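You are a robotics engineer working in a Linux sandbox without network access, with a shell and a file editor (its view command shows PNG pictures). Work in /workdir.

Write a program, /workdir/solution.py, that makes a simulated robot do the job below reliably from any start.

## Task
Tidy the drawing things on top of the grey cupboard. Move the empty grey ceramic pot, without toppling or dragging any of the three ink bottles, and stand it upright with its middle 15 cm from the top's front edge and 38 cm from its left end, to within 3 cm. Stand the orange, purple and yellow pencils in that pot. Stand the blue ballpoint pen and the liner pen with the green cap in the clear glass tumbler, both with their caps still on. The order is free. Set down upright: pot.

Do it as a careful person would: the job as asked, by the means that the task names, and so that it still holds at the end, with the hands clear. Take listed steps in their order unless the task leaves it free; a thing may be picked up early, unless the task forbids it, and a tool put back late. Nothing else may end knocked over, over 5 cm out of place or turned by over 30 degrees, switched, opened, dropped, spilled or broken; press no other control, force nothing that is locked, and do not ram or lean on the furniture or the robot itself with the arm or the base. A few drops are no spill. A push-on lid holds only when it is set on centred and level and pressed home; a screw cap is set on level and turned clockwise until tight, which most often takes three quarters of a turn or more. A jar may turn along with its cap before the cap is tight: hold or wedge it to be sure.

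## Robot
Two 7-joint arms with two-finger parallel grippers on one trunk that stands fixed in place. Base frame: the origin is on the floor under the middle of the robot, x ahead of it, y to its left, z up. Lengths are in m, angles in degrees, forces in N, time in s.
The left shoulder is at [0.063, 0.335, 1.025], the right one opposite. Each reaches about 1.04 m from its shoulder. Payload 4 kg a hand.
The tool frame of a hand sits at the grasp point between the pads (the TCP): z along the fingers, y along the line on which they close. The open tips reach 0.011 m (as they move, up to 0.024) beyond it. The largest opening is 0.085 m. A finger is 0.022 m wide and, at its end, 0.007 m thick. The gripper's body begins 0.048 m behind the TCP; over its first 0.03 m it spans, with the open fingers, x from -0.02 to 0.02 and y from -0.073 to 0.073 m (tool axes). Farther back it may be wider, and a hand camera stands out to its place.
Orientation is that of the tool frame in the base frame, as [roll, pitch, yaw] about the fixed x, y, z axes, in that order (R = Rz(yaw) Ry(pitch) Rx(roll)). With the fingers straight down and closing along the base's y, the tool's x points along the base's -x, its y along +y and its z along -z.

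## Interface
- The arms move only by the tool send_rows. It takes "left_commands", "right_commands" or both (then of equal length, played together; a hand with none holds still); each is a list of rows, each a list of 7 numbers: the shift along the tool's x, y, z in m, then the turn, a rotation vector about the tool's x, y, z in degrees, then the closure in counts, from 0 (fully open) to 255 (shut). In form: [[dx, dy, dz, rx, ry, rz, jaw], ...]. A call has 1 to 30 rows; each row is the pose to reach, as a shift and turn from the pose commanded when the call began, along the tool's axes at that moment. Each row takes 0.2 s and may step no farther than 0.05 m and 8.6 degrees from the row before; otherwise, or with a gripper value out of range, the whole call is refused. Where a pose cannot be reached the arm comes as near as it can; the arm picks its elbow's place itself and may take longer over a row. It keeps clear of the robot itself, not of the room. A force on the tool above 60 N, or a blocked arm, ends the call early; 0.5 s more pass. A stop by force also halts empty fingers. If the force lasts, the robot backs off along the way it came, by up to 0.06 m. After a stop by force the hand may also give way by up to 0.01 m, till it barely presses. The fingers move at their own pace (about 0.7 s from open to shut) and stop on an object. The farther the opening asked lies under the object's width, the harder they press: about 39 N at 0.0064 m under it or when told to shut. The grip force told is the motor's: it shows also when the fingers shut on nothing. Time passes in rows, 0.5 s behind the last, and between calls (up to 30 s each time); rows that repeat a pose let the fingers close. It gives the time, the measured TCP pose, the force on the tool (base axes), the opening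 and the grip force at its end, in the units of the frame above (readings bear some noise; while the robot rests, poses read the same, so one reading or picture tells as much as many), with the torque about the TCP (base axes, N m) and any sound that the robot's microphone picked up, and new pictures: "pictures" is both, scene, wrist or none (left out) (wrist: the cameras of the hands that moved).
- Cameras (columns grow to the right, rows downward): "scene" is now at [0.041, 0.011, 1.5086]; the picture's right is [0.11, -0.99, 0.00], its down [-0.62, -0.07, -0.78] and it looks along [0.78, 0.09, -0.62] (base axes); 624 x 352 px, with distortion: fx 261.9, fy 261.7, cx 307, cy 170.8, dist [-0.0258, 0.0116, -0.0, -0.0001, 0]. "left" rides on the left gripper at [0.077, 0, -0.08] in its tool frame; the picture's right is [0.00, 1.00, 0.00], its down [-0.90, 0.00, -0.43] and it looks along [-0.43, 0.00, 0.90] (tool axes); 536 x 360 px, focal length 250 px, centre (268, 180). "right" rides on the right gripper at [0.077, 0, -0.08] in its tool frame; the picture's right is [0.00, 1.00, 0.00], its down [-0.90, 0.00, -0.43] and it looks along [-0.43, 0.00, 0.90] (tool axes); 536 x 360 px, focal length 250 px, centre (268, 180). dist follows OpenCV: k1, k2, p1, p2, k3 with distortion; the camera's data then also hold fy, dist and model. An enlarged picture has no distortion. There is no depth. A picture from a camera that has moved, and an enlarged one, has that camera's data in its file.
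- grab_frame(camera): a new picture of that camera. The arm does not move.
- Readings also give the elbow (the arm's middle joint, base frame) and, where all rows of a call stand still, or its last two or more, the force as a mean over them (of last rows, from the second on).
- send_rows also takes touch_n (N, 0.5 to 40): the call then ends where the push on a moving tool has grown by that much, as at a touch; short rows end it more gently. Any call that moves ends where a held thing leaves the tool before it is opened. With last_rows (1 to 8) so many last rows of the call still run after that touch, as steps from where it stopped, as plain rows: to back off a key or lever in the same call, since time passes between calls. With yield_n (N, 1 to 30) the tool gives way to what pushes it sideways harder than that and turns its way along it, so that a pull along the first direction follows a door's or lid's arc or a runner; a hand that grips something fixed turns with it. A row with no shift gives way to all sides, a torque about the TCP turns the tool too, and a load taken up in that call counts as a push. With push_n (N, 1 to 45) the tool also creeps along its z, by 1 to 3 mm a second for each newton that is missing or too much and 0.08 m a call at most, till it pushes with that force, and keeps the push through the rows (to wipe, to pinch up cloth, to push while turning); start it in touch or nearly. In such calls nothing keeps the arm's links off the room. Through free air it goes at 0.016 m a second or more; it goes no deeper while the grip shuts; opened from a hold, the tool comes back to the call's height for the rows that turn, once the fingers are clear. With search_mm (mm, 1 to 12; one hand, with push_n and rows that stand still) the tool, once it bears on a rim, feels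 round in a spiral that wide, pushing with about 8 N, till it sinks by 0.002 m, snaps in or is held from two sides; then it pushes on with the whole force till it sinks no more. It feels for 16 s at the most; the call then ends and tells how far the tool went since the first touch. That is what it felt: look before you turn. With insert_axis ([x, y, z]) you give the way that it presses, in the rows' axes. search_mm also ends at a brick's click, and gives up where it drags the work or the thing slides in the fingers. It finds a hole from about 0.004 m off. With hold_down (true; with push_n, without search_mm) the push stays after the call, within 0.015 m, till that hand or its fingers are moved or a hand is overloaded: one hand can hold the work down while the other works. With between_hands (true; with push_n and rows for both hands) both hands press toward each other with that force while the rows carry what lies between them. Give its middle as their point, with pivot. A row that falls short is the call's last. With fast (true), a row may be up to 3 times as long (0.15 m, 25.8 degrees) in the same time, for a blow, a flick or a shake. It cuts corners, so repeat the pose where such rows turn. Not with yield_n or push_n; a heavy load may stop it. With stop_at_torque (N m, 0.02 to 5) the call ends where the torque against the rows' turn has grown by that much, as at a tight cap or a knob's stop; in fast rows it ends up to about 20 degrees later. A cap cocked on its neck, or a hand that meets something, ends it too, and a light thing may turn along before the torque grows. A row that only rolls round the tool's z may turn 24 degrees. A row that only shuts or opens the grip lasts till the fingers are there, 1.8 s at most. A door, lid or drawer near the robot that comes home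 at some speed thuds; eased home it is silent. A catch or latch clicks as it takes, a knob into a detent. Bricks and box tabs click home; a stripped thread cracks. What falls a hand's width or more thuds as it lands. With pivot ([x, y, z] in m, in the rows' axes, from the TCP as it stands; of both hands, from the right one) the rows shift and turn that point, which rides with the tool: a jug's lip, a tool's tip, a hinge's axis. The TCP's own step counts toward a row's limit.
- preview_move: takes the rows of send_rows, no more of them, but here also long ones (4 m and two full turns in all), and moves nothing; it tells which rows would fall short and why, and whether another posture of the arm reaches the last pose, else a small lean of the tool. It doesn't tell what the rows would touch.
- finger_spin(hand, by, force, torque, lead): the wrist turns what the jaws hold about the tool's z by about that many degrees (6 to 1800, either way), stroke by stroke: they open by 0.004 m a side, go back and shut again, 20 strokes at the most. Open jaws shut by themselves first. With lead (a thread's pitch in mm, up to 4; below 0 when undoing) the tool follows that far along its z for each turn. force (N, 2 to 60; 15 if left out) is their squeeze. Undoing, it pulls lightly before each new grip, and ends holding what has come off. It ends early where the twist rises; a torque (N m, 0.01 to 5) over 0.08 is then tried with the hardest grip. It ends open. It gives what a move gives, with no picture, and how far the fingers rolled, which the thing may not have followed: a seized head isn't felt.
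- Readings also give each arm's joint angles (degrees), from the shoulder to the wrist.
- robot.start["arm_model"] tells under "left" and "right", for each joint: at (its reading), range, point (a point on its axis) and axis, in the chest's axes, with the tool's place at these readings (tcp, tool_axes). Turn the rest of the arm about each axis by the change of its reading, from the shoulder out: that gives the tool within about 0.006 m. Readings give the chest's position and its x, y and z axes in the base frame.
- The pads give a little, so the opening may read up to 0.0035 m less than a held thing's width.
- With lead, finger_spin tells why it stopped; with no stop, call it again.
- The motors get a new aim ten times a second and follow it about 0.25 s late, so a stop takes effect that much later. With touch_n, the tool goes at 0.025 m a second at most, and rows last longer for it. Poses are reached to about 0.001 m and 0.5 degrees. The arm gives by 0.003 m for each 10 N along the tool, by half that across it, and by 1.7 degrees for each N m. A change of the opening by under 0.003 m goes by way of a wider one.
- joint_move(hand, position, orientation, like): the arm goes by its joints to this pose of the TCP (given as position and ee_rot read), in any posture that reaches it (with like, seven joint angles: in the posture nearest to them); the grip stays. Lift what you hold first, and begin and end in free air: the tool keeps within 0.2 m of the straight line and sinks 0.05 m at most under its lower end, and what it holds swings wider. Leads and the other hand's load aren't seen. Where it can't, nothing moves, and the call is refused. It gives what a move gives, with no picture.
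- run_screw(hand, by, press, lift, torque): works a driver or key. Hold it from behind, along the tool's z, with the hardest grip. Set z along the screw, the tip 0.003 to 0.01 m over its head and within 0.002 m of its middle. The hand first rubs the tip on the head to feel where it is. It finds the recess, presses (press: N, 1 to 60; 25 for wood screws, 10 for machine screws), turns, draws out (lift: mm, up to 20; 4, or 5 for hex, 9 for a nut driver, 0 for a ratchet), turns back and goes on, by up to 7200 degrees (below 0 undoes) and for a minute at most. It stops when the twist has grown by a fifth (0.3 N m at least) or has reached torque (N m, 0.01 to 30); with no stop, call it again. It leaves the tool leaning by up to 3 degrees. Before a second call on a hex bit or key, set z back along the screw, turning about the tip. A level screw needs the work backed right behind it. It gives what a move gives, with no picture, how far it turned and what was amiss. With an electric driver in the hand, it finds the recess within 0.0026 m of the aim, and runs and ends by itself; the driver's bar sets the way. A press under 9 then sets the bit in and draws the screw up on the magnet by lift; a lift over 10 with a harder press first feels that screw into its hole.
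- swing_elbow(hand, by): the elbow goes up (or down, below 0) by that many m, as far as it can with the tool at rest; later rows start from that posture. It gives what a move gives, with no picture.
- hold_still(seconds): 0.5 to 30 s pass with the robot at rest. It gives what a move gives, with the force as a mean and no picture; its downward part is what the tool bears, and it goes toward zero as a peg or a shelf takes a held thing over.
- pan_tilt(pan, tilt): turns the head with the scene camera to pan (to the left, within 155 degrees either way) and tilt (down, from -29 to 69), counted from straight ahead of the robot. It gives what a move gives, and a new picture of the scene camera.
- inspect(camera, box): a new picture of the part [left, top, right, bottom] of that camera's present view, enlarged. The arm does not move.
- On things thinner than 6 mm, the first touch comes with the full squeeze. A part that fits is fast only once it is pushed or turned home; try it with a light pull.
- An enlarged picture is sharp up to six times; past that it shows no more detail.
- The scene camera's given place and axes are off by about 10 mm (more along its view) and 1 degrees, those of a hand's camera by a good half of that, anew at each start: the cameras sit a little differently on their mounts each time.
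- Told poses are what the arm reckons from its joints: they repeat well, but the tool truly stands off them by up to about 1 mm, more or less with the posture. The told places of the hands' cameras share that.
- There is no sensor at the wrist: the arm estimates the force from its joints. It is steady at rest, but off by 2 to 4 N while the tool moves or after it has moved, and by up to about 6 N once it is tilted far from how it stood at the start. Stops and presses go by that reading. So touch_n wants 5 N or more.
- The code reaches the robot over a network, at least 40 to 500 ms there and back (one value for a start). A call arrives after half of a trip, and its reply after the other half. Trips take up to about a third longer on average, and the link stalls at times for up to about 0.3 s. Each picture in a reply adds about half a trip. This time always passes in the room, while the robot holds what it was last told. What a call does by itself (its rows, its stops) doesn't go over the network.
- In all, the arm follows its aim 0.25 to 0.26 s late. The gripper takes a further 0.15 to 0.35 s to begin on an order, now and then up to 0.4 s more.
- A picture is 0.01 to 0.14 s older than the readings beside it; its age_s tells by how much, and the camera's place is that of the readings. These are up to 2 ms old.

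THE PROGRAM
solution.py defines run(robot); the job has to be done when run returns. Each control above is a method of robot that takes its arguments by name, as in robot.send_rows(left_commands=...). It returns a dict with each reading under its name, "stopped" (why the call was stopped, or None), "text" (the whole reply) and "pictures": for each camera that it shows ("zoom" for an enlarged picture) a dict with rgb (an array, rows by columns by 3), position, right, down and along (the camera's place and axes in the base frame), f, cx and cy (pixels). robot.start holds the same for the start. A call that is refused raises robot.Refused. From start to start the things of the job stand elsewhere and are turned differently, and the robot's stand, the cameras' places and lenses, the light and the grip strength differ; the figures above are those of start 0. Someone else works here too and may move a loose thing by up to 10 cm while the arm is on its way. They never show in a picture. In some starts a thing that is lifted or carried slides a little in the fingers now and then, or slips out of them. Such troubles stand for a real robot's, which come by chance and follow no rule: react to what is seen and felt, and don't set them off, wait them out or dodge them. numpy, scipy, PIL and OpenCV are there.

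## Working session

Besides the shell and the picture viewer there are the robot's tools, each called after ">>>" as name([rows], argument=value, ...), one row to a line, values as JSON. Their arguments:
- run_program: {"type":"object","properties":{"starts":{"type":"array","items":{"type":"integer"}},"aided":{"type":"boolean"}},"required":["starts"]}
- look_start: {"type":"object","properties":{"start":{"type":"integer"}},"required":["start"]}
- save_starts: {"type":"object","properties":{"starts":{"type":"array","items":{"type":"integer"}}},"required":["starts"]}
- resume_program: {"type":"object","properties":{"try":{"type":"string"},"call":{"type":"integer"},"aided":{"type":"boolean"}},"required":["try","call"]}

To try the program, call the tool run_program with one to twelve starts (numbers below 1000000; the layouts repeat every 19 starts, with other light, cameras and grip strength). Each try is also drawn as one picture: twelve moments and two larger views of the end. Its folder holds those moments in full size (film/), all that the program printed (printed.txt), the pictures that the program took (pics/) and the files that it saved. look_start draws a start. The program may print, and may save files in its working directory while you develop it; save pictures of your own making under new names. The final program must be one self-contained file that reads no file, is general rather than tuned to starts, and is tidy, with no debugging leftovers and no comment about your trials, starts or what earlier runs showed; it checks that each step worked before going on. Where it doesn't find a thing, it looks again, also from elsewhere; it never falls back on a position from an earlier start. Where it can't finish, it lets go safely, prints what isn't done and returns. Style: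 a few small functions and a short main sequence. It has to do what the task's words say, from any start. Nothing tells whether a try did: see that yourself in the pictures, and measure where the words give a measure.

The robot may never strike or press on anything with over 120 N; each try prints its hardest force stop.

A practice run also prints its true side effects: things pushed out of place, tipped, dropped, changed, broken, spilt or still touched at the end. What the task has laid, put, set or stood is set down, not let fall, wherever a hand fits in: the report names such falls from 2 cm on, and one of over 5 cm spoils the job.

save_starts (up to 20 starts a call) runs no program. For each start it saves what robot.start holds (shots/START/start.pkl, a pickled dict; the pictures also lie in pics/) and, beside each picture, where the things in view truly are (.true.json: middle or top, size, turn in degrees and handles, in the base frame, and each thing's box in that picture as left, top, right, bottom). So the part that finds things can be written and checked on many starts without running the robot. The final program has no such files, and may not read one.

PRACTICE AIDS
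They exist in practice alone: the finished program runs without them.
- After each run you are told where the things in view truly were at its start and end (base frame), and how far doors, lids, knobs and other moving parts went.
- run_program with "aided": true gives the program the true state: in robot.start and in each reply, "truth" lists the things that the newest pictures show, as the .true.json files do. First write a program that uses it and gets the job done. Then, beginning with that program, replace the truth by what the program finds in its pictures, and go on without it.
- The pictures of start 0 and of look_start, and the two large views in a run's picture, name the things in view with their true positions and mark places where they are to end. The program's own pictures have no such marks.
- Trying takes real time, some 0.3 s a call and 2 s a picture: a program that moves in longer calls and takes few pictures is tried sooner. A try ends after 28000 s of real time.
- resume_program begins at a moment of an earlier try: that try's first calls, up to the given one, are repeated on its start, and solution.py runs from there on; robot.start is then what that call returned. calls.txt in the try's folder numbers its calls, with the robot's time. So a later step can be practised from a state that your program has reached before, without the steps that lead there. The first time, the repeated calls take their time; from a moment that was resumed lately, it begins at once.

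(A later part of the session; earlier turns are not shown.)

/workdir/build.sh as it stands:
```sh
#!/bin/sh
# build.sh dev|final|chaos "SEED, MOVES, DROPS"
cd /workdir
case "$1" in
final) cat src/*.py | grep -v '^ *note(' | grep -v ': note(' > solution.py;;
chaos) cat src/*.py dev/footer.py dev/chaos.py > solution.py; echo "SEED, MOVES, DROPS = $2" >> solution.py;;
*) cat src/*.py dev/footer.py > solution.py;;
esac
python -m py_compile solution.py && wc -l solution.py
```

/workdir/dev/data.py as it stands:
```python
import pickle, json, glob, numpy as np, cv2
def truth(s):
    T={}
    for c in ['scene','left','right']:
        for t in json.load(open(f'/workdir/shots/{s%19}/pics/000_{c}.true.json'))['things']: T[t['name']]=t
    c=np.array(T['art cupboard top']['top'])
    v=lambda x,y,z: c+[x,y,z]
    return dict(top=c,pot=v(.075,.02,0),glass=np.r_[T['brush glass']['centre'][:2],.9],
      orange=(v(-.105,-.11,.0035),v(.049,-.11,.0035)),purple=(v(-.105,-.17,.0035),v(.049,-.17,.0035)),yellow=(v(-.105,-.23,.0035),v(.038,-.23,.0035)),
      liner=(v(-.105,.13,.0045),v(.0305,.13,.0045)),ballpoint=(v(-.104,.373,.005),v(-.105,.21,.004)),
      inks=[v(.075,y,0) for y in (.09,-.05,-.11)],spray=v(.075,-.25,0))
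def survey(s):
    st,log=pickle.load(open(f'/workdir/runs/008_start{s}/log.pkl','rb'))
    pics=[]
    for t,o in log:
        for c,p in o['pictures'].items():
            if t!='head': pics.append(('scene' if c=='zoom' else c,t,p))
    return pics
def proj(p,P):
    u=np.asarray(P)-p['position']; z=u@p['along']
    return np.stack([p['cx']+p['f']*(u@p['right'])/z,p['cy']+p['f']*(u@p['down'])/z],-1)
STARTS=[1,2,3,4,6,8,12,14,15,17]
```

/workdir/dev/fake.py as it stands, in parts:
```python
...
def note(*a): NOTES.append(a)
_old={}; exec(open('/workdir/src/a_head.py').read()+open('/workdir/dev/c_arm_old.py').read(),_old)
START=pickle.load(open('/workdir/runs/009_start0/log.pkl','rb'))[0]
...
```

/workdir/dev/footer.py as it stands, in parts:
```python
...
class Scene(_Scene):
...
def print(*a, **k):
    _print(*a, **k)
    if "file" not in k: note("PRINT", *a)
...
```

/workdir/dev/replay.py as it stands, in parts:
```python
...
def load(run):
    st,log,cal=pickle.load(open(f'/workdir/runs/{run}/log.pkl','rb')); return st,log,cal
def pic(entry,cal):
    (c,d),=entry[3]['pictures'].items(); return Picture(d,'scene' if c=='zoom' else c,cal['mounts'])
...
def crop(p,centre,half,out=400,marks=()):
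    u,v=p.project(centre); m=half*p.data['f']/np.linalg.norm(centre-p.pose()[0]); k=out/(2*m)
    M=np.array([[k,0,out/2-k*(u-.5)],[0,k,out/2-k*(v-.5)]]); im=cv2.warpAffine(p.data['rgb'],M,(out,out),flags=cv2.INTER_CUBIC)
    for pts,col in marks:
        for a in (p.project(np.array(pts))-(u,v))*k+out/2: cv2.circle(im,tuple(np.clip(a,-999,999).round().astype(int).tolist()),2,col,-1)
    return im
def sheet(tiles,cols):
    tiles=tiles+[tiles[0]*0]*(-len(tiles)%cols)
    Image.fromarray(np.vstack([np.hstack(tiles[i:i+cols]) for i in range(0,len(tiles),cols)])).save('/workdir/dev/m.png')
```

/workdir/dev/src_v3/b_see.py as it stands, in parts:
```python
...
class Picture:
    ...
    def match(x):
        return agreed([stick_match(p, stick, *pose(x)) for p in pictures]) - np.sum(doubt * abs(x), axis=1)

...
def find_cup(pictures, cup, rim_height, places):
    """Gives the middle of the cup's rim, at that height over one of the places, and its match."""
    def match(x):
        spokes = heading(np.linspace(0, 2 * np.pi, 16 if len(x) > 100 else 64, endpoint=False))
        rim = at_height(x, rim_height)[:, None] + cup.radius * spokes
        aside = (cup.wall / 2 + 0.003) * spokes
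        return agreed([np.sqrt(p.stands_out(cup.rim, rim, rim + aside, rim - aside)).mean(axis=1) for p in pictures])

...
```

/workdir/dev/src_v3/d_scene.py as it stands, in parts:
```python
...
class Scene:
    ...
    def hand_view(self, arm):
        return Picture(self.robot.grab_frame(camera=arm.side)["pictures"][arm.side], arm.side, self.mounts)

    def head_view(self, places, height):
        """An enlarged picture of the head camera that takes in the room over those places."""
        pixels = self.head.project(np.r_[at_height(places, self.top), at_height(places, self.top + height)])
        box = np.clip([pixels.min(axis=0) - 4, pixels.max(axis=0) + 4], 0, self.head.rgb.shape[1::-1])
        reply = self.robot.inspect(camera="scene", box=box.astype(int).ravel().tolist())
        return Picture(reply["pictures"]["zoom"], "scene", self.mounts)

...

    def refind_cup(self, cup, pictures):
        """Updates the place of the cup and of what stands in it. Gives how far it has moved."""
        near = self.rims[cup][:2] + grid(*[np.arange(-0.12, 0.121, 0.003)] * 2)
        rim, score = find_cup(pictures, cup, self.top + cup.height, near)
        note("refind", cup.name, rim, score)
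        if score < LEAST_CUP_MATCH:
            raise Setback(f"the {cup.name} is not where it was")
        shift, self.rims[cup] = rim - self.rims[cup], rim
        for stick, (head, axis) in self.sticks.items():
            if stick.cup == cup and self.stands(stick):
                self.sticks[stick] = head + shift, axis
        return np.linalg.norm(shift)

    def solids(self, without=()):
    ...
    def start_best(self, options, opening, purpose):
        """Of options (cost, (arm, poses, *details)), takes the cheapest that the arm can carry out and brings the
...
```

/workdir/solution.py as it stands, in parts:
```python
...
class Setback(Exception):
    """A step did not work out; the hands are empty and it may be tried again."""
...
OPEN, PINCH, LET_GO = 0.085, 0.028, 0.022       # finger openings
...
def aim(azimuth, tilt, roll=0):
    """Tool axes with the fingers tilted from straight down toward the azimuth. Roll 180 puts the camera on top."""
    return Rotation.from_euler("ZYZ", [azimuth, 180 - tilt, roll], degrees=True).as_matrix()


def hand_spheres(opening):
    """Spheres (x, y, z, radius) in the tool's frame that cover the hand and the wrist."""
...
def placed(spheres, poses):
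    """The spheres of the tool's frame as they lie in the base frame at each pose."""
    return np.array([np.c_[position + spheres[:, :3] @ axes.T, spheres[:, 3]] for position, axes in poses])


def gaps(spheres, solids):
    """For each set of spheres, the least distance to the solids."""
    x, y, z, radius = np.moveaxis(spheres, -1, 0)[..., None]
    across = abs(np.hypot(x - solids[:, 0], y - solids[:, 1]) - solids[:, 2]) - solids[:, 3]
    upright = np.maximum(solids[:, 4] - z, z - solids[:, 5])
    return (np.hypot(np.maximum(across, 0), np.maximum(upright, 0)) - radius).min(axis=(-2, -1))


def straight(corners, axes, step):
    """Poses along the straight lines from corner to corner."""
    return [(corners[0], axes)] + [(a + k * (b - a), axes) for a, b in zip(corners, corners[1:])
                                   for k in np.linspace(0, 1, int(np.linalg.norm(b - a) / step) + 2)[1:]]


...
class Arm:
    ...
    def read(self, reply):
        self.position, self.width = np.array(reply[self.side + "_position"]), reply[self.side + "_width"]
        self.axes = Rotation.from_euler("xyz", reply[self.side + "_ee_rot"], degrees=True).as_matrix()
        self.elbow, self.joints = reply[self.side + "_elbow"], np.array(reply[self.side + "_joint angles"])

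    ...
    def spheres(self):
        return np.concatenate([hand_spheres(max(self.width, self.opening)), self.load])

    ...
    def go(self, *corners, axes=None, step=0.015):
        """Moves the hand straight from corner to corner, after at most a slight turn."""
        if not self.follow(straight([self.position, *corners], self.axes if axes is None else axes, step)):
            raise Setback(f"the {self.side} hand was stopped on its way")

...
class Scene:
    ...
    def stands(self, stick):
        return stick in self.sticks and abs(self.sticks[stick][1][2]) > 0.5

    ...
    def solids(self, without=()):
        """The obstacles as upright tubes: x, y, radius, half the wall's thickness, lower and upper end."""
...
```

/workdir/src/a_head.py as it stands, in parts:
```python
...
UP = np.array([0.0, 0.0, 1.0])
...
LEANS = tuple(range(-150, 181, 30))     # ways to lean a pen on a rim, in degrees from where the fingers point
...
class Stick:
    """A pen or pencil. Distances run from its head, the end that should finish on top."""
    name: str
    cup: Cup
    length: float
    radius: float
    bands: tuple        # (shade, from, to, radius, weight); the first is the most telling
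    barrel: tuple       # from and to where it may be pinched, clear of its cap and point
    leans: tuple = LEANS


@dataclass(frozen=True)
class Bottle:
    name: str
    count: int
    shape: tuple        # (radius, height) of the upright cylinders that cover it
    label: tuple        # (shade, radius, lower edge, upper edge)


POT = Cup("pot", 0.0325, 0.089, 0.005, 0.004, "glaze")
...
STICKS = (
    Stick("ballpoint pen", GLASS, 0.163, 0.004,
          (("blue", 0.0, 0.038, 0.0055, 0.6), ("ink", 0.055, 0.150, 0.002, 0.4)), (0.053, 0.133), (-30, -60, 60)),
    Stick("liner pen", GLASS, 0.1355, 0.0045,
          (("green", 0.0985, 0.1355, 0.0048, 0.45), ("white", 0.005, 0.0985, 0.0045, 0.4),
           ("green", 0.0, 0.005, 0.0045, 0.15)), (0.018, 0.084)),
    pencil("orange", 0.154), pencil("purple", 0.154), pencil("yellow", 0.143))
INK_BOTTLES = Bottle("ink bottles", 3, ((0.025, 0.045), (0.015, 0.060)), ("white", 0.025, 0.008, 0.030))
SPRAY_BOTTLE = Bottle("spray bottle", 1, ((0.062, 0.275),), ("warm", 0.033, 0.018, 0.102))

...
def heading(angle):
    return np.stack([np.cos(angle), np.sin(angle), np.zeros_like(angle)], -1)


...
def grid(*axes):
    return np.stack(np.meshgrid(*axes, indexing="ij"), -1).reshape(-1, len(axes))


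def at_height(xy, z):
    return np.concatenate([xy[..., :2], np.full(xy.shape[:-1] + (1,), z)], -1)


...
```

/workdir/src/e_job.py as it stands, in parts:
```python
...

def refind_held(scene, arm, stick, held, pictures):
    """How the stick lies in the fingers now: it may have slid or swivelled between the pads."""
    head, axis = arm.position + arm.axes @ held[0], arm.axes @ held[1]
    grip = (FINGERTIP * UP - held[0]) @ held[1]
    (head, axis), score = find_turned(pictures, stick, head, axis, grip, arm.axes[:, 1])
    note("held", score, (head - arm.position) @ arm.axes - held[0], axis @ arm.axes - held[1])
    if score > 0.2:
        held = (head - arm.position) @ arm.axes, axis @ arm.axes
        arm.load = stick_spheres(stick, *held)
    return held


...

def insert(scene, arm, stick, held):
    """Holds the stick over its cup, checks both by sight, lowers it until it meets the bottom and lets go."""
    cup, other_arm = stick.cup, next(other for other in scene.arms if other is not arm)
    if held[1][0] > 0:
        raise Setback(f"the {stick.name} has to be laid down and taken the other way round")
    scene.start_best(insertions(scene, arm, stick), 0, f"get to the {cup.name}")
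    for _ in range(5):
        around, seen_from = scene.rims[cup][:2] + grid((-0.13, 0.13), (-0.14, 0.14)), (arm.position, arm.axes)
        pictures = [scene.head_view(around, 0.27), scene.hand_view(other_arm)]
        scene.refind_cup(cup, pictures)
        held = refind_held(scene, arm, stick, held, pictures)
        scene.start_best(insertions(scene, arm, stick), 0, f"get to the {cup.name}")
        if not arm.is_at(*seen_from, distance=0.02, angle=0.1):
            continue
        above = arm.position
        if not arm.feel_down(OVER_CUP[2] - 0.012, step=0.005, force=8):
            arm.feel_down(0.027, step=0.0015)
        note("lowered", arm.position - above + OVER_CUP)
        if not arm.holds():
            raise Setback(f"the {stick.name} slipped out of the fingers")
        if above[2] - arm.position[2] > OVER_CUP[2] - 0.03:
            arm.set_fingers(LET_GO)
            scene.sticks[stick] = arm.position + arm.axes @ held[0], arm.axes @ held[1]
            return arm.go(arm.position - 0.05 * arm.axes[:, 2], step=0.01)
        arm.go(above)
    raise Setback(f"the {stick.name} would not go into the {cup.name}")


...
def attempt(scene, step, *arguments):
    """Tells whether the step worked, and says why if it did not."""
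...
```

```bash
cd /workdir && python - <<'E'
def sub(f,a,b):
    s=open(f).read(); assert s.count(a)==1,(f,a); open(f,'w').write(s.replace(a,b))
sub('src/e_job.py','def refind_held(scene, arm,','def refind_held(arm,')
sub('src/e_job.py','refind_held(scene, arm,','refind_held(arm,')
sub('src/a_head.py','''class Bottle:
    name: str
''','''class Bottle:
''')
sub('src/a_head.py','Bottle("ink bottles", 3','Bottle(3')
sub('src/a_head.py','Bottle("spray bottle", 1','Bottle(1')
sub('src/a_head.py','''    leans: tuple = LEANS
''','''    leans: tuple = LEANS    # those that suit it
''')
sub('src/a_head.py','''    bands: tuple        # (shade, from, to, radius, weight); the first is the most telling
    barrel: tuple       # from''','''    bands: tuple            # (shade, from, to, radius, weight); the first is the most telling
    barrel: tuple           # from''')
E
grep -n "kind.name\|bottle.name" src/*.py
cat > dev/loaded.py <<'E'

# LOADED POT
_nt, _moved = next_thing, []
def next_thing(scene, tries):
    rng = np.random.default_rng(int(abs(scene.robot.start["left_position"][0]) * 1e6))
    if not _moved and sum(scene.stands(k) for k in STICKS[2:]) == int(rng.integers(2, 4)):
        for _ in range(300):
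            g = at_height(scene.rims[POT], scene.top) + heading(rng.uniform(0, 6.28)) * rng.uniform(0.06, 0.1)
            if gaps(np.array([[(*(g + z * UP), 0.035) for z in (0.004, 0.04)]]), scene.solids(without=("top", POT, *filter(scene.stands, STICKS))))[0] > 0.006: break
        _moved.append(g); scene.pot_goal = lambda: g
        attempt(scene, move_pot); del scene.pot_goal
        attempt(scene, Scene.survey); print("SHUFFLED", g, scene.rims[POT])
    for k in STICKS[:2]: tries[k] = 99
    return _nt(scene, tries)
E
cat src/*.py dev/footer.py dev/loaded.py > solution.py
```

```text
(no output)
```

>>> run_program(starts=[44,45,47,48,49,53])

```text
start 44: the program ran to its end; ended at 329 s after 186 calls; force stops 0; side effects: none; picture: runs/023_start44/film.png
truly, at the start (base frame, m): pen pot middle [0.83, -0.03, 0.945], turned -180.0 degrees; art cupboard top top [0.755, -0.05, 0.9], turned -90.0 degrees; coloured pencil middle [0.727, -0.16, 0.903], turned -90.0 degrees; coloured pencil middle [0.727, -0.22, 0.903], turned -90.0 degrees; coloured pencil middle [0.722, -0.28, 0.903], turned -90.0 degrees; liner pen middle [0.714, 0.08, 0.904], turned -90.0 degrees; brush glass middle [0.926, 0.23, 0.946], turned -120.0 degrees; ballpoint pen middle [0.65, 0.233, 0.904], turned -90.0 degrees; red ink bottle middle [0.83, 0.04, 0.93], turned 180.0 degrees; blue ink bottle middle [0.83, -0.1, 0.93], turned 180.0 degrees; brown ink bottle middle [0.83, -0.16, 0.93], turned 180.0 degrees; pen cap middle [0.651, 0.305, 0.905], turned -90.0 degrees
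truly, at the end (base frame, m): pen pot middle [0.675, -0.052, 0.945], turned -180.0 degrees; art cupboard top top [0.755, -0.05, 0.9], turned -90.0 degrees; coloured pencil middle [0.685, -0.03, 0.979], turned 155.0 degrees; coloured pencil middle [0.653, -0.061, 0.98], turned 107.0 degrees; coloured pencil middle [0.694, -0.064, 0.974], turned 125.0 degrees; liner pen middle [0.714, 0.08, 0.904], turned -90.0 degrees; brush glass middle [0.926, 0.23, 0.946], turned -120.0 degrees; ballpoint pen middle [0.65, 0.233, 0.904], turned -90.0 degrees; red ink bottle middle [0.83, 0.04, 0.93], turned 180.0 degrees; blue ink bottle middle [0.83, -0.1, 0.93], turned 180.0 degrees; brown ink bottle middle [0.83, -0.16, 0.93], turned 180.0 degrees; pen cap middle [0.651, 0.305, 0.905], turned -90.0 degrees; spray bottle trigger middle [0.83, -0.263, 1.125], turned to -0.0 degrees (shut 0.0, open 20.0); ink bottle cap middle [0.65, -0.65, 0.937], turned -90.0 degrees; black ink bottle middle [0.65, -0.65, 0.91], turned -90.0 degrees; spray bottle middle [0.83, -0.3, 1.035], turned -90.0 degrees
truly, parts that move: spray bottle trigger turns from 0 (shut) to 20 (open) degrees: -0 at the start, -0 to -0 on the way, -0 at the end
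SHUFFLED [ 0.691 -0.119  0.902] [ 0.688 -0.119  0.991]
Not done: ballpoint pen, liner pen.

start 45: the program ran to its end; ended at 479 s after 229 calls; force stops 0; side effects: none; picture: runs/023_start45/film.png
truly, at the start (base frame, m): pen pot middle [0.78, 0.02, 0.945], turned 180.0 degrees; art cupboard top top [0.705, 0.0, 0.9], turned -90.0 degrees; coloured pencil middle [0.677, -0.11, 0.903], turned -90.0 degrees; coloured pencil middle [0.677, -0.17, 0.903], turned -90.0 degrees; coloured pencil middle [0.671, -0.23, 0.903], turned -90.0 degrees; liner pen middle [0.664, 0.13, 0.904], turned -90.0 degrees; brush glass middle [0.89, 0.297, 0.946], turned 85.0 degrees; ballpoint pen middle [0.6, 0.283, 0.904], turned -90.0 degrees; red ink bottle middle [0.78, 0.09, 0.93], turned 180.0 degrees; blue ink bottle middle [0.78, -0.05, 0.93], turned 180.0 degrees; brown ink bottle middle [0.78, -0.11, 0.93], turned 180.0 degrees
truly, at the end (base frame, m): pen pot middle [0.583, 0.062, 0.945], turned 180.0 degrees; art cupboard top top [0.705, 0.0, 0.9], turned -90.0 degrees; coloured pencil middle [0.6, 0.079, 0.979], turned 137.0 degrees; coloured pencil middle [0.577, 0.039, 0.98], turned 106.0 degrees; coloured pencil middle [0.569, 0.08, 0.974], turned -143.0 degrees; liner pen middle [0.664, 0.13, 0.904], turned -90.0 degrees; brush glass middle [0.89, 0.297, 0.946], turned 85.0 degrees; ballpoint pen middle [0.6, 0.283, 0.904], turned -90.0 degrees; red ink bottle middle [0.78, 0.09, 0.93], turned 180.0 degrees; blue ink bottle middle [0.78, -0.05, 0.93], turned 180.0 degrees; brown ink bottle middle [0.78, -0.11, 0.93], turned 180.0 degrees; pen cap middle [0.601, 0.354, 0.905], turned -90.0 degrees; ink bottle cap middle [0.6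, -0.6, 0.937], turned -90.0 degrees; spray bottle trigger middle [0.78, -0.214, 1.125], turned to -0.0 degrees (shut 0.0, open 20.0); black ink bottle middle [0.6, -0.6, 0.91], turned -90.0 degrees; spray bottle middle [0.78, -0.25, 1.035], turned -90.0 degrees
truly, parts that move: spray bottle trigger turns from 0 (shut) to 20 (open) degrees: -0 at the start, -0 to -0 on the way, -0 at the end
Setback: the pot has been moved
Setback: the pot is not where it was
SHUFFLED [0.58  0.065 0.903] [0.582 0.06  0.992]
Setback: no hand can take hold of the pot
Setback: no hand can take hold of the pot
Setback: no hand can take hold of the pot
Setback: no hand can take hold of the pot
Not done: pot, ballpoint pen, liner pen.

start 47: the program ran to its end; ended at 277 s after 147 calls; force stops 0; side effects: none; picture: runs/023_start47/film.png
truly, at the start (base frame, m): pen pot middle [0.78, 0.07, 0.945], turned 180.0 degrees; art cupboard top top [0.705, 0.05, 0.9], turned -90.0 degrees; coloured pencil middle [0.677, -0.06, 0.903], turned -90.0 degrees; coloured pencil middle [0.677, -0.12, 0.903], turned -90.0 degrees; coloured pencil middle [0.671, -0.18, 0.903], turned -90.0 degrees; liner pen middle [0.664, 0.18, 0.904], turned -90.0 degrees; brush glass middle [0.786, 0.258, 0.946], turned -22.0 degrees; ballpoint pen middle [0.6, 0.333, 0.904], turned -90.0 degrees; red ink bottle middle [0.78, 0.14, 0.93], turned 180.0 degrees; blue ink bottle middle [0.78, 0.0, 0.93], turned 180.0 degrees; brown ink bottle middle [0.78, -0.06, 0.93], turned 180.0 degrees; spray bottle trigger middle [0.78, -0.164, 1.125], turned to -0.0 degrees (shut 0.0, open 20.0)
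truly, at the end (base frame, m): pen pot middle [0.538, 0.013, 0.945], turned -179.0 degrees; art cupboard top top [0.705, 0.05, 0.9], turned -90.0 degrees; coloured pencil middle [0.553, 0.032, 0.979], turned 143.0 degrees; coloured pencil middle [0.539, -0.01, 0.98], turned 142.0 degrees; coloured pencil middle [0.671, -0.18, 0.903], turned -90.0 degrees; liner pen middle [0.664, 0.18, 0.904], turned -90.0 degrees; brush glass middle [0.786, 0.258, 0.946], turned -22.0 degrees; ballpoint pen middle [0.6, 0.333, 0.904], turned -90.0 degrees; red ink bottle middle [0.78, 0.14, 0.93], turned 180.0 degrees; blue ink bottle middle [0.78, 0.0, 0.93], turned 180.0 degrees; brown ink bottle middle [0.78, -0.06, 0.93], turned 180.0 degrees; ink bottle cap middle [0.6, -0.55, 0.937], turned -90.0 degrees; pen cap middle [0.601, 0.404, 0.905], turned -90.0 degrees; black ink bottle middle [0.6, -0.55, 0.91], turned -90.0 degrees; spray bottle trigger middle [0.78, -0.164, 1.125], turned to -0.0 degrees (shut 0.0, open 20.0); spray bottle middle [0.78, -0.2, 1.035], turned -90.0 degrees
truly, parts that move: spray bottle trigger turns from 0 (shut) to 20 (open) degrees: -0 at the start, -0 to -0 on the way, -0 at the end
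SHUFFLED [0.538 0.013 0.902] [0.539 0.012 0.991]
Setback: no hand can take hold of the pot
Setback: no hand can take hold of the pot
Setback: no hand can take hold of the pot
Setback: no hand can take hold of the pot
Setback: no hand can take hold of the pot
Not done: pot, ballpoint pen, liner pen, yellow pencil.

start 48: the program ran to its end; ended at 326 s after 182 calls; force stops 0; side effects: none; picture: runs/023_start48/film.png
truly, at the start (base frame, m): pen pot middle [0.83, 0.02, 0.945], turned 180.0 degrees; art cupboard top top [0.755, 0.0, 0.9], turned -90.0 degrees; coloured pencil middle [0.727, -0.11, 0.903], turned -90.0 degrees; coloured pencil middle [0.727, -0.17, 0.903], turned -90.0 degrees; coloured pencil middle [0.721, -0.23, 0.903], turned -90.0 degrees; liner pen middle [0.714, 0.13, 0.904], turned -90.0 degrees; brush glass middle [0.811, 0.213, 0.946], turned 34.0 degrees; ballpoint pen middle [0.65, 0.283, 0.904], turned -90.0 degrees; red ink bottle middle [0.83, 0.09, 0.93], turned 180.0 degrees; blue ink bottle middle [0.83, -0.05, 0.93], turned 180.0 degrees; brown ink bottle middle [0.83, -0.11, 0.93], turned 180.0 degrees
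truly, at the end (base frame, m): pen pot middle [0.673, -0.004, 0.945], turned -180.0 degrees; art cupboard top top [0.755, 0.0, 0.9], turned -90.0 degrees; coloured pencil middle [0.685, 0.017, 0.979], turned 155.0 degrees; coloured pencil middle [0.681, -0.027, 0.98], turned 143.0 degrees; coloured pencil middle [0.655, 0.009, 0.974], turned 113.0 degrees; liner pen middle [0.714, 0.13, 0.904], turned -90.0 degrees; brush glass middle [0.811, 0.213, 0.946], turned 34.0 degrees; ballpoint pen middle [0.65, 0.283, 0.904], turned -90.0 degrees; red ink bottle middle [0.83, 0.09, 0.93], turned 180.0 degrees; blue ink bottle middle [0.83, -0.05, 0.93], turned 180.0 degrees; brown ink bottle middle [0.83, -0.11, 0.93], turned 180.0 degrees; pen cap middle [0.651, 0.354, 0.905], turned -90.0 degrees; ink bottle cap middle [0.65, -0.6, 0.937], turned -90.0 degrees; black ink bottle middle [0.65, -0.6, 0.91], turned -90.0 degrees; spray bottle trigger middle [0.83, -0.214, 1.125], turned to -0.0 degrees (shut 0.0, open 20.0); spray bottle middle [0.83, -0.25, 1.035], turned -90.0 degrees
truly, parts that move: spray bottle trigger turns from 0 (shut) to 20 (open) degrees: -0 at the start, -0 to -0 on the way, -0 at the end
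SHUFFLED [ 0.659 -0.077  0.903] [ 0.659 -0.073  0.992]
Not done: ballpoint pen, liner pen.

start 49: the program ran to its end; ended at 349 s after 178 calls; force stops 0; side effects: none; picture: runs/023_start49/film.png
truly, at the start (base frame, m): pen pot middle [0.83, 0.07, 0.945], turned 180.0 degrees; art cupboard top top [0.755, 0.05, 0.9], turned -90.0 degrees; coloured pencil middle [0.727, -0.06, 0.903], turned -90.0 degrees; coloured pencil middle [0.727, -0.12, 0.903], turned -90.0 degrees; coloured pencil middle [0.721, -0.18, 0.903], turned -90.0 degrees; liner pen middle [0.714, 0.18, 0.904], turned -90.0 degrees; brush glass middle [0.875, 0.308, 0.946], turned 58.0 degrees; ballpoint pen middle [0.65, 0.333, 0.904], turned -90.0 degrees; red ink bottle middle [0.83, 0.14, 0.93], turned 180.0 degrees; blue ink bottle middle [0.83, 0.0, 0.93], turned 180.0 degrees; brown ink bottle middle [0.83, -0.06, 0.93], turned 180.0 degrees
truly, at the end (base frame, m): pen pot middle [0.629, 0.101, 0.945], turned 179.0 degrees; art cupboard top top [0.755, 0.05, 0.9], turned -90.0 degrees; coloured pencil middle [0.644, 0.12, 0.979], turned 137.0 degrees; coloured pencil middle [0.604, 0.101, 0.98], turned 145.0 degrees; coloured pencil middle [0.636, 0.08, 0.974], turned 150.0 degrees; liner pen middle [0.714, 0.18, 0.904], turned -90.0 degrees; brush glass middle [0.875, 0.308, 0.946], turned 58.0 degrees; ballpoint pen middle [0.65, 0.333, 0.904], turned -90.0 degrees; red ink bottle middle [0.83, 0.14, 0.93], turned 180.0 degrees; blue ink bottle middle [0.83, 0.0, 0.93], turned 180.0 degrees; brown ink bottle middle [0.83, -0.06, 0.93], turned 180.0 degrees; ink bottle cap middle [0.65, -0.55, 0.937], turned -90.0 degrees; pen cap middle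 [0.651, 0.404, 0.905], turned -90.0 degrees; black ink bottle middle [0.65, -0.55, 0.91], turned -90.0 degrees; spray bottle trigger middle [0.83, -0.164, 1.125], turned to -0.0 degrees (shut 0.0, open 20.0); spray bottle middle [0.83, -0.2, 1.035], turned -90.0 degrees
truly, parts that move: spray bottle trigger turns from 0 (shut) to 20 (open) degrees: -0 at the start, -0 to -0 on the way, -0 at the end
SHUFFLED [0.626 0.102 0.903] [0.625 0.101 0.992]
Setback: no hand can take hold of the pot
Setback: no hand can take hold of the pot
Setback: no hand can take hold of the pot
Setback: no hand can take hold of the pot
Setback: no hand can take hold of the pot
Not done: pot, ballpoint pen, liner pen.

start 53: the program ran to its end; ended at 258 s after 146 calls; force stops 0; side effects: none; picture: runs/023_start53/film.png
truly, at the start (base frame, m): pen pot middle [0.78, -0.03, 0.945], turned -180.0 degrees; art cupboard top top [0.705, -0.05, 0.9], turned -90.0 degrees; coloured pencil middle [0.677, -0.16, 0.903], turned -90.0 degrees; coloured pencil middle [0.677, -0.22, 0.903], turned -90.0 degrees; coloured pencil middle [0.672, -0.28, 0.903], turned -90.0 degrees; liner pen middle [0.664, 0.08, 0.904], turned -90.0 degrees; brush glass middle [0.838, 0.148, 0.946], turned 92.0 degrees; ballpoint pen middle [0.6, 0.233, 0.904], turned -90.0 degrees; red ink bottle middle [0.78, 0.04, 0.93], turned 180.0 degrees; blue ink bottle middle [0.78, -0.1, 0.93], turned 180.0 degrees; brown ink bottle middle [0.78, -0.16, 0.93], turned 180.0 degrees; spray bottle trigger middle [0.78, -0.263, 1.125], turned to -0.0 degrees (shut 0.0, open 20.0); pen cap middle [0.601, 0.305, 0.905], turned -90.0 degrees; spray bottle middle [0.78, -0.3, 1.035], turned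 -90.0 degrees
truly, at the end (base frame, m): pen pot middle [0.626, -0.058, 0.945], turned 179.0 degrees; art cupboard top top [0.705, -0.05, 0.9], turned -90.0 degrees; coloured pencil middle [0.641, -0.039, 0.979], turned 138.0 degrees; coloured pencil middle [0.602, -0.055, 0.98], turned 105.0 degrees; coloured pencil middle [0.632, -0.08, 0.974], turned 136.0 degrees; liner pen middle [0.664, 0.08, 0.904], turned -90.0 degrees; brush glass middle [0.838, 0.148, 0.946], turned 92.0 degrees; ballpoint pen middle [0.6, 0.233, 0.904], turned -90.0 degrees; red ink bottle middle [0.78, 0.04, 0.93], turned 180.0 degrees; blue ink bottle middle [0.78, -0.1, 0.93], turned 180.0 degrees; brown ink bottle middle [0.78, -0.16, 0.93], turned 180.0 degrees; spray bottle trigger middle [0.78, -0.263, 1.125], turned to -0.0 degrees (shut 0.0, open 20.0); pen cap middle [0.601, 0.305, 0.905], turned -90.0 degrees; ink bottle cap middle [0.6, -0.65, 0.937], turned -90.0 degrees; spray bottle middle [0.78, -0.3, 1.035], turned -90.0 degrees; black ink bottle middle [0.6, -0.65, 0.91], turned -90.0 degrees
truly, parts that move: spray bottle trigger turns from 0 (shut) to 20 (open) degrees: -0 at the start, -0 to -0 on the way, -0 at the end
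Setback: no hand can take hold of the pot
SHUFFLED [ 0.706 -0.036  0.901] [ 0.624 -0.059  0.99 ]
Not done: ballpoint pen, liner pen.
```

```bash
cd /workdir && ./build.sh final >/dev/null; grep -n "pinch \|PRINT\|refind\|lowered\|PREVIEW" runs/023_start45/notes.txt | cut -c1-150 | head -40; for s in 45 47 49 53; do echo $s; grep -c PREVIEW runs/023_start$s/notes.txt; done; sed -n 25,62p src/e_job.py
```

```text
23:[35] refind pot [0.718 0.004 0.992] 0.503
24:[35] PRINT Setback: the pot has been moved
35:[45] refind pot [0.718 0.004 0.992] 0.754
37:[47] refind pot [0.718 0.004 0.992] 0.744
58:[66] pinch right 0.03 True 5
69:[79] refind pot [ 0.624 -0.001  0.992] 0.605
75:[84] lowered [ 0.     0.001 -0.002]
90:[96] pinch right 0.03 True 5
101:[109] refind pot [ 0.623 -0.001  0.992] 0.434
107:[114] lowered [ 0.    -0.    -0.001]
123:[126] pinch right 0.03 True 5
135:[140] refind pot [ 0.706 -0.002  0.992] 0.114
144:[149] PRINT Setback: the pot is not where it was
145:[150] PREVIEW right hand would fall short: row 3, 4, 5, 6, 7, 8, 9 (row 3: joint 6, 7 at its end (1 is at the shoulder); short by 0.024 m and 10.0
146:[151] PREVIEW right hand would fall short: row 3, 4, 5, 6, 7, 8, 9 (row 3: joint 6, 7 at its end (1 is at the shoulder); short by 0.034 m and 16.0
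147:[152] PREVIEW right hand would fall short: row 10, 11, 12 (row 10: joint 6, 7 at its end (1 is at the shoulder); short by 0.013 m and 120.0 degree
148:[153] PREVIEW right hand would fall short: row 10, 11, 12 (row 10: joint 6, 7 at its end (1 is at the shoulder); short by 0.011 m and 127.0 degree
149:[154] PREVIEW right hand would fall short: row 3, 4, 5, 6, 7, 8, 9 (row 3: joint 6, 7 at its end (1 is at the shoulder); short by 0.024 m and 10.0
150:[155] PREVIEW right hand would fall short: row 3, 4, 5, 6, 7, 8, 9 (row 3: joint 6, 7 at its end (1 is at the shoulder); short by 0.034 m and 16.0
151:[156] PREVIEW right hand would fall short: row 10, 11, 12 (row 10: joint 6, 7 at its end (1 is at the shoulder); short by 0.013 m and 120.0 degree
152:[157] PREVIEW right hand would fall short: row 10, 11, 12 (row 10: joint 6, 7 at its end (1 is at the shoulder); short by 0.011 m and 127.0 degree
166:[166] pinch right 0.03 True 5
177:[179] refind pot [ 0.622 -0.     0.992] 0.225
183:[184] lowered [-0.     0.001 -0.002]
198:[194] PREVIEW left hand would fall short: row 12 (row 12: joint 4, 7 at its end (1 is at the shoulder); short by 0.027 m and 0.0 degrees; no clear
199:[195] PREVIEW left hand would fall short: row 11, 12 (row 11: joint 4, 7 at its end (1 is at the shoulder); short by 0.009 m and 0.0 degrees; no c
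200:[196] PREVIEW left hand would fall short: row 20 (row 20: joint 4 at its end (1 is at the shoulder); short by 0.01 m and 0.0 degrees; no clear pos
201:[197] PREVIEW left hand would fall short: row 21, 22 (row 21: joint 4 at its end (1 is at the shoulder); short by 0.01 m and 0.0 degrees; no clear
204:[201] refind pot [0.623 0.002 0.992] 0.486
206:[203] refind pot [0.623 0.002 0.992] 0.46
226:[217] PRINT SHUFFLED [0.58  0.065 0.903] [0.582 0.06  0.992]
227:[217] PRINT Setback: no hand can take hold of the pot
237:[220] PRINT Setback: no hand can take hold of the pot
247:[223] PRINT Setback: no hand can take hold of the pot
257:[226] PRINT Setback: no hand can take hold of the pot
267:[229] PRINT Not done: pot, ballpoint pen, liner pen.
45
12
47
0
49
0
53
0
def reach_for_pot(scene, way):
    """Brings a hand before the pot, from a side that leaves it room all the way. Gives the arm and its axes."""
    options, solids = [], scene.solids(without=(POT,))
    for arm, azimuth, tilt in product(scene.arms, range(-75, 76, 15), (45, 60, 75)):
        axes = aim(azimuth, tilt, 180)
        back = 0.02 * UP - 0.08 * axes[:, 2]
        corners = [way[0] + back, *way, at_height(way[-1], scene.top), way[-1] + back]
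        poses = straight([corner + POT_GRIP for corner in corners], axes, 0.02)
        room = gaps(placed(hand_spheres(OPEN), poses), solids).min()
        if room > 0:
            cost = abs(azimuth + 30 * arm.outward) / 30 + abs(tilt - 60) / 15 + (arm.side == "right")
            options.append((cost - 400 * min(room, 0.012), (arm, poses, axes)))
    return scene.start_best(options, OPEN, "take hold of the pot")


def move_pot(scene):
    way = choose_pot_way(scene, at_height(scene.rims[POT], scene.top), scene.pot_goal())
    arm, axes = reach_for_pot(scene, way)
    for standoff in (0.04, 0):
        if scene.refind_cup(POT, [scene.hand_view(arm)]) > 0.012:
            raise Setback("the pot has been moved")
        start = at_height(scene.rims[POT], scene.top)
        arm.go(start + POT_GRIP - standoff * axes[:, 2], step=0.01)
    arm.set_fingers(0)
    try:
        if abs(arm.width - 2 * POT.radius - POT.wall) > 0.008:
            raise Setback("the fingers did not close on the pot")
        arm.go(arm.position + way[1] - way[0], step=0.005)
        arm.go(*[corner + POT_GRIP for corner in way[2:]], step=0.012)
    finally:
        if arm.holds():
            arm.feel_down(arm.position[2] - POT_GRIP[2] - scene.top + 0.012)
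        arm.set_fingers(OPEN)
        scene.rims[POT] = at_height(arm.position, scene.top + POT.height)
        arm.go(arm.position - 0.08 * axes[:, 2] + 0.01 * UP)


# ---------------------------------------------------------------- moving a pen or pencil
```

```bash
cd /workdir && python - <<'E'
exec(open('/workdir/dev/replay.py').read())
import re
sc=[]
for f in sorted(glob.glob('runs/0[12][0-9]_*/notes.txt')):
    L=open(f).read().split('\n')
    for l in L:
        m=re.match(r'\[(\d+)\] refind (pot|glass tumbler) \[.*\] ([\d.]+)',l)
        if m and f>='runs/011': sc.append((float(m[3]),m[2],f.split('/')[1],int(m[1])))
sc.sort(); print(len(sc)); print(*sc[:22],sep='\n')
st,log,cal=load('023_start45'); rim=np.array([0.624,-0.001,0.992]); tiles=[]
for n in (109,140,179):
    for i in (n-2,n-1):
        p=pic(log[i],cal); tiles.append(crop(p,rim,0.13,330)); print(n,p.camera,find_cup([p],POT,0.992,rim[:2]+grid(*[np.arange(-0.12,0.121,0.003)]*2)))
sheet([tiles[i] for i in (0,2,4,1,3,5)],3)
E
```

```text
582
(0.114, 'pot', '023_start45', 140)
(0.191, 'glass tumbler', '015_start41', 188)
(0.198, 'glass tumbler', '022_start41', 190)
(0.205, 'pot', '022_start23', 363)
(0.225, 'pot', '023_start45', 179)
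(0.25, 'pot', '015_start29', 215)
(0.256, 'pot', '022_start26', 117)
(0.265, 'pot', '021_start52', 35)
(0.27, 'pot', '015_start29', 155)
(0.274, 'pot', '014_start28', 295)
(0.275, 'pot', '013_start32', 194)
(0.282, 'glass tumbler', '021_start46', 68)
(0.283, 'glass tumbler', '021_start46', 98)
(0.29, 'pot', '021_start52', 202)
(0.291, 'pot', '013_start40', 190)
(0.291, 'pot', '021_start47', 191)
(0.301, 'pot', '021_start50', 192)
(0.302, 'pot', '022_start23', 478)
(0.308, 'pot', '011_start23', 224)
(0.308, 'pot', '016_start41', 115)
(0.31, 'pot', '011_start27', 193)
(0.311, 'pot', '022_start44', 268)
109 scene (array([ 0.624, -0.001,  0.992]), 0.5445412397384644)
109 left (array([ 0.623, -0.003,  0.992]), 0.3444558084011078)
140 scene (array([0.59 , 0.081, 0.992]), 0.17562806606292725)
140 left (array([ 0.692, -0.108,  0.992]), 0.16693246364593506)
179 scene (array([ 0.623, -0.001,  0.992]), 0.31328338384628296)
179 left (array([0.623, 0.   , 0.992]), 0.16192473471164703)
```

View /workdir/dev/m.png

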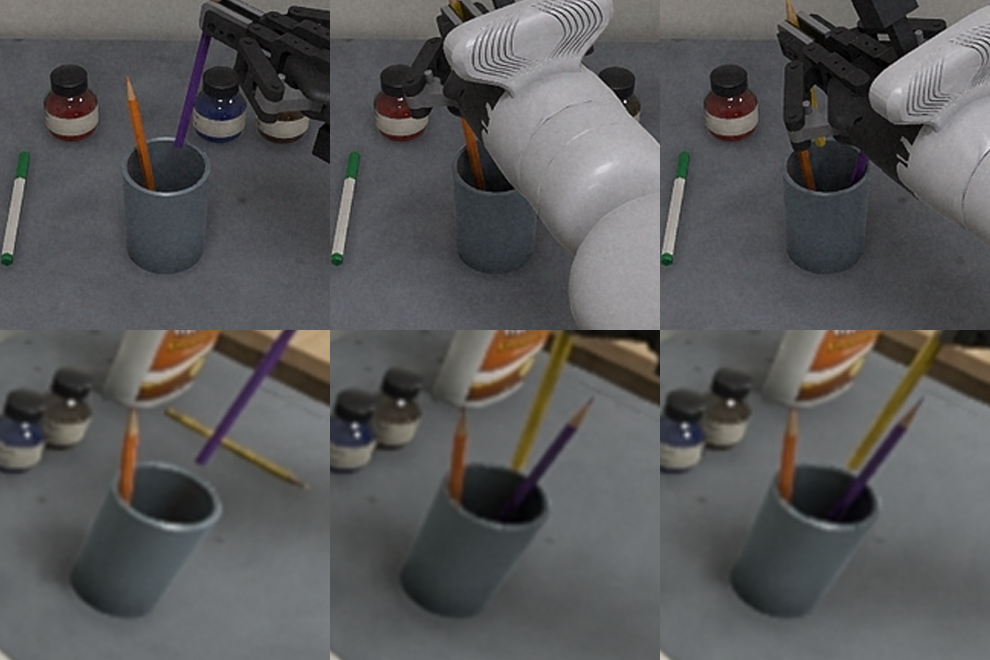

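```bash
cd /workdir && cp -r src dev/src_v4 && python - <<'E'
def sub(f,a,b):
    s=open(f).read(); assert s.count(a)==1,(f,a); open(f,'w').write(s.replace(a,b))
sub('src/d_scene.py','''    def refind_cup(self, cup, pictures):
        """Updates the place of the cup and of what stands in it. Gives how far it has moved."""
''','''    def contents(self, cup):
        return [stick for stick in self.sticks if stick.cup == cup and self.stands(stick)]

    def shift_cup(self, cup, rim):
        """Updates the place of the cup and of what stands in it. Gives how far it has moved."""
        shift, self.rims[cup] = rim - self.rims[cup], rim
        for stick in self.contents(cup):
            self.sticks[stick] = self.sticks[stick][0] + shift, self.sticks[stick][1]
        return np.linalg.norm(shift)

    def refind_cup(self, cup, pictures):
''')
sub('src/d_scene.py','''        shift, self.rims[cup] = rim - self.rims[cup], rim
        for stick, (head, axis) in self.sticks.items():
            if stick.cup == cup and self.stands(stick):
                self.sticks[stick] = head + shift, axis
        return np.linalg.norm(shift)
''','''        return self.shift_cup(cup, rim)
''')
sub('src/e_job.py','''without=("top", POT, *filter(scene.stands, STICKS)))''','''without=("top", POT, *scene.contents(POT)))''')
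sub('src/e_job.py','''    options, solids = [], scene.solids(without=(POT,))
    for arm, azimuth, tilt in product(scene.arms, range(-75, 76, 15), (45, 60, 75)):
''','''    options, hand = [], hand_spheres(OPEN)
    at_first, all_along = scene.solids(without=(POT,)), scene.solids(without=(POT, *scene.contents(POT)))
    for arm, azimuth, tilt in product(scene.arms, range(-75, 76, 15), (45, 60, 75)):
''')
sub('src/e_job.py','''        room = gaps(placed(hand_spheres(OPEN), poses), solids).min()
''','''        room = min(*gaps(placed(hand, poses[:6]), at_first), *gaps(placed(hand, poses), all_along))
''')
sub('src/e_job.py','''        scene.rims[POT] = at_height(arm.position, scene.top + POT.height)
''','''        scene.shift_cup(POT, at_height(arm.position, scene.top + POT.height))
''')
sub('src/e_job.py','''def insert(scene, arm, stick, held):
    """Holds the stick over its cup, checks both by sight, lowers it until it meets the bottom and lets go."""
    cup, other_arm = stick.cup, next(other for other in scene.arms if other is not arm)
''','''def step_aside(scene, arm):
    """Takes the hand and its load outward, out of the cameras' way."""
    shifts = grid((-0.05, 0), np.array([0.15, 0.1]) * arm.outward, (0.03, 0.08))
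    poses = [(arm.position + shift, arm.axes) for shift in shifts]
    room = gaps(placed(arm.spheres(), poses), scene.solids())
    options = [(-abs(shift[1]), (arm, [pose])) for shift, pose, gap in zip(shifts, poses, room) if gap > 0.01]
    scene.start_best(options, 0, "get out of the cameras' way")


def look_over_cup(scene, arm, stick, held):
    """Finds the held stick and its cup anew, from the head and the other hand. Gives how the stick is held."""
    def views():
        around = scene.rims[stick.cup][:2] + grid((-0.13, 0.13), (-0.14, 0.14))
        return [scene.head_view(around, 0.27), *(scene.hand_view(other) for other in scene.arms if other is not arm)]

    pictures = views()
    held = refind_held(arm, stick, held, pictures)
    try:
        scene.refind_cup(stick.cup, pictures)
    except Setback:
        step_aside(scene, arm)
        scene.refind_cup(stick.cup, views())
    return held


def insert(scene, arm, stick, held):
    """Holds the stick over its cup, checks both by sight, lowers it until it meets the bottom and lets go."""
    cup = stick.cup
''')
sub('src/e_job.py','''        around, seen_from = scene.rims[cup][:2] + grid((-0.13, 0.13), (-0.14, 0.14)), (arm.position, arm.axes)
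        pictures = [scene.head_view(around, 0.27), scene.hand_view(other_arm)]
        scene.refind_cup(cup, pictures)
        held = refind_held(arm, stick, held, pictures)
''','''        seen_from = arm.position, arm.axes
        held = look_over_cup(scene, arm, stick, held)
''')
E
awk 'length>120' src/*.py
cat >> dev/loaded.py <<'E'
_rc = Scene.refind_cup
def refind_cup(self, cup, pictures):
    if _sys._getframe(1).f_code.co_name == "look_over_cup":
        self.flip = not getattr(self, "flip", False)
        if self.flip: raise Setback("forced blind")
    return _rc(self, cup, pictures)
Scene.refind_cup = refind_cup
E
sed -i '/for k in STICKS\[:2\]: tries\[k\] = 99/d' dev/loaded.py
cat src/*.py dev/footer.py dev/loaded.py > solution.py; python -m py_compile solution.py; python - <<'E'
exec(open('/workdir/dev/replay.py').read())
for t in (45,60,75):
    a=aim(0,t,180); print(np.array([p for p,_ in straight([0.02*UP-0.08*a[:,2],0*UP,0.017*UP],a,0.02)]).round(3).tolist())
E
```

```text
[[-0.057, 0.0, 0.077], [-0.045, 0.0, 0.061], [-0.034, 0.0, 0.046], [-0.023, 0.0, 0.031], [-0.011, 0.0, 0.015], [0.0, 0.0, 0.0], [0.0, 0.0, 0.017]]
[[-0.069, 0.0, 0.06], [-0.055, 0.0, 0.048], [-0.042, 0.0, 0.036], [-0.028, 0.0, 0.024], [-0.014, 0.0, 0.012], [0.0, 0.0, 0.0], [0.0, 0.0, 0.017]]
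[[-0.077, 0.0, 0.041], [-0.062, 0.0, 0.033], [-0.046, 0.0, 0.024], [-0.031, 0.0, 0.016], [-0.015, 0.0, 0.008], [0.0, 0.0, 0.0], [0.0, 0.0, 0.017]]
```

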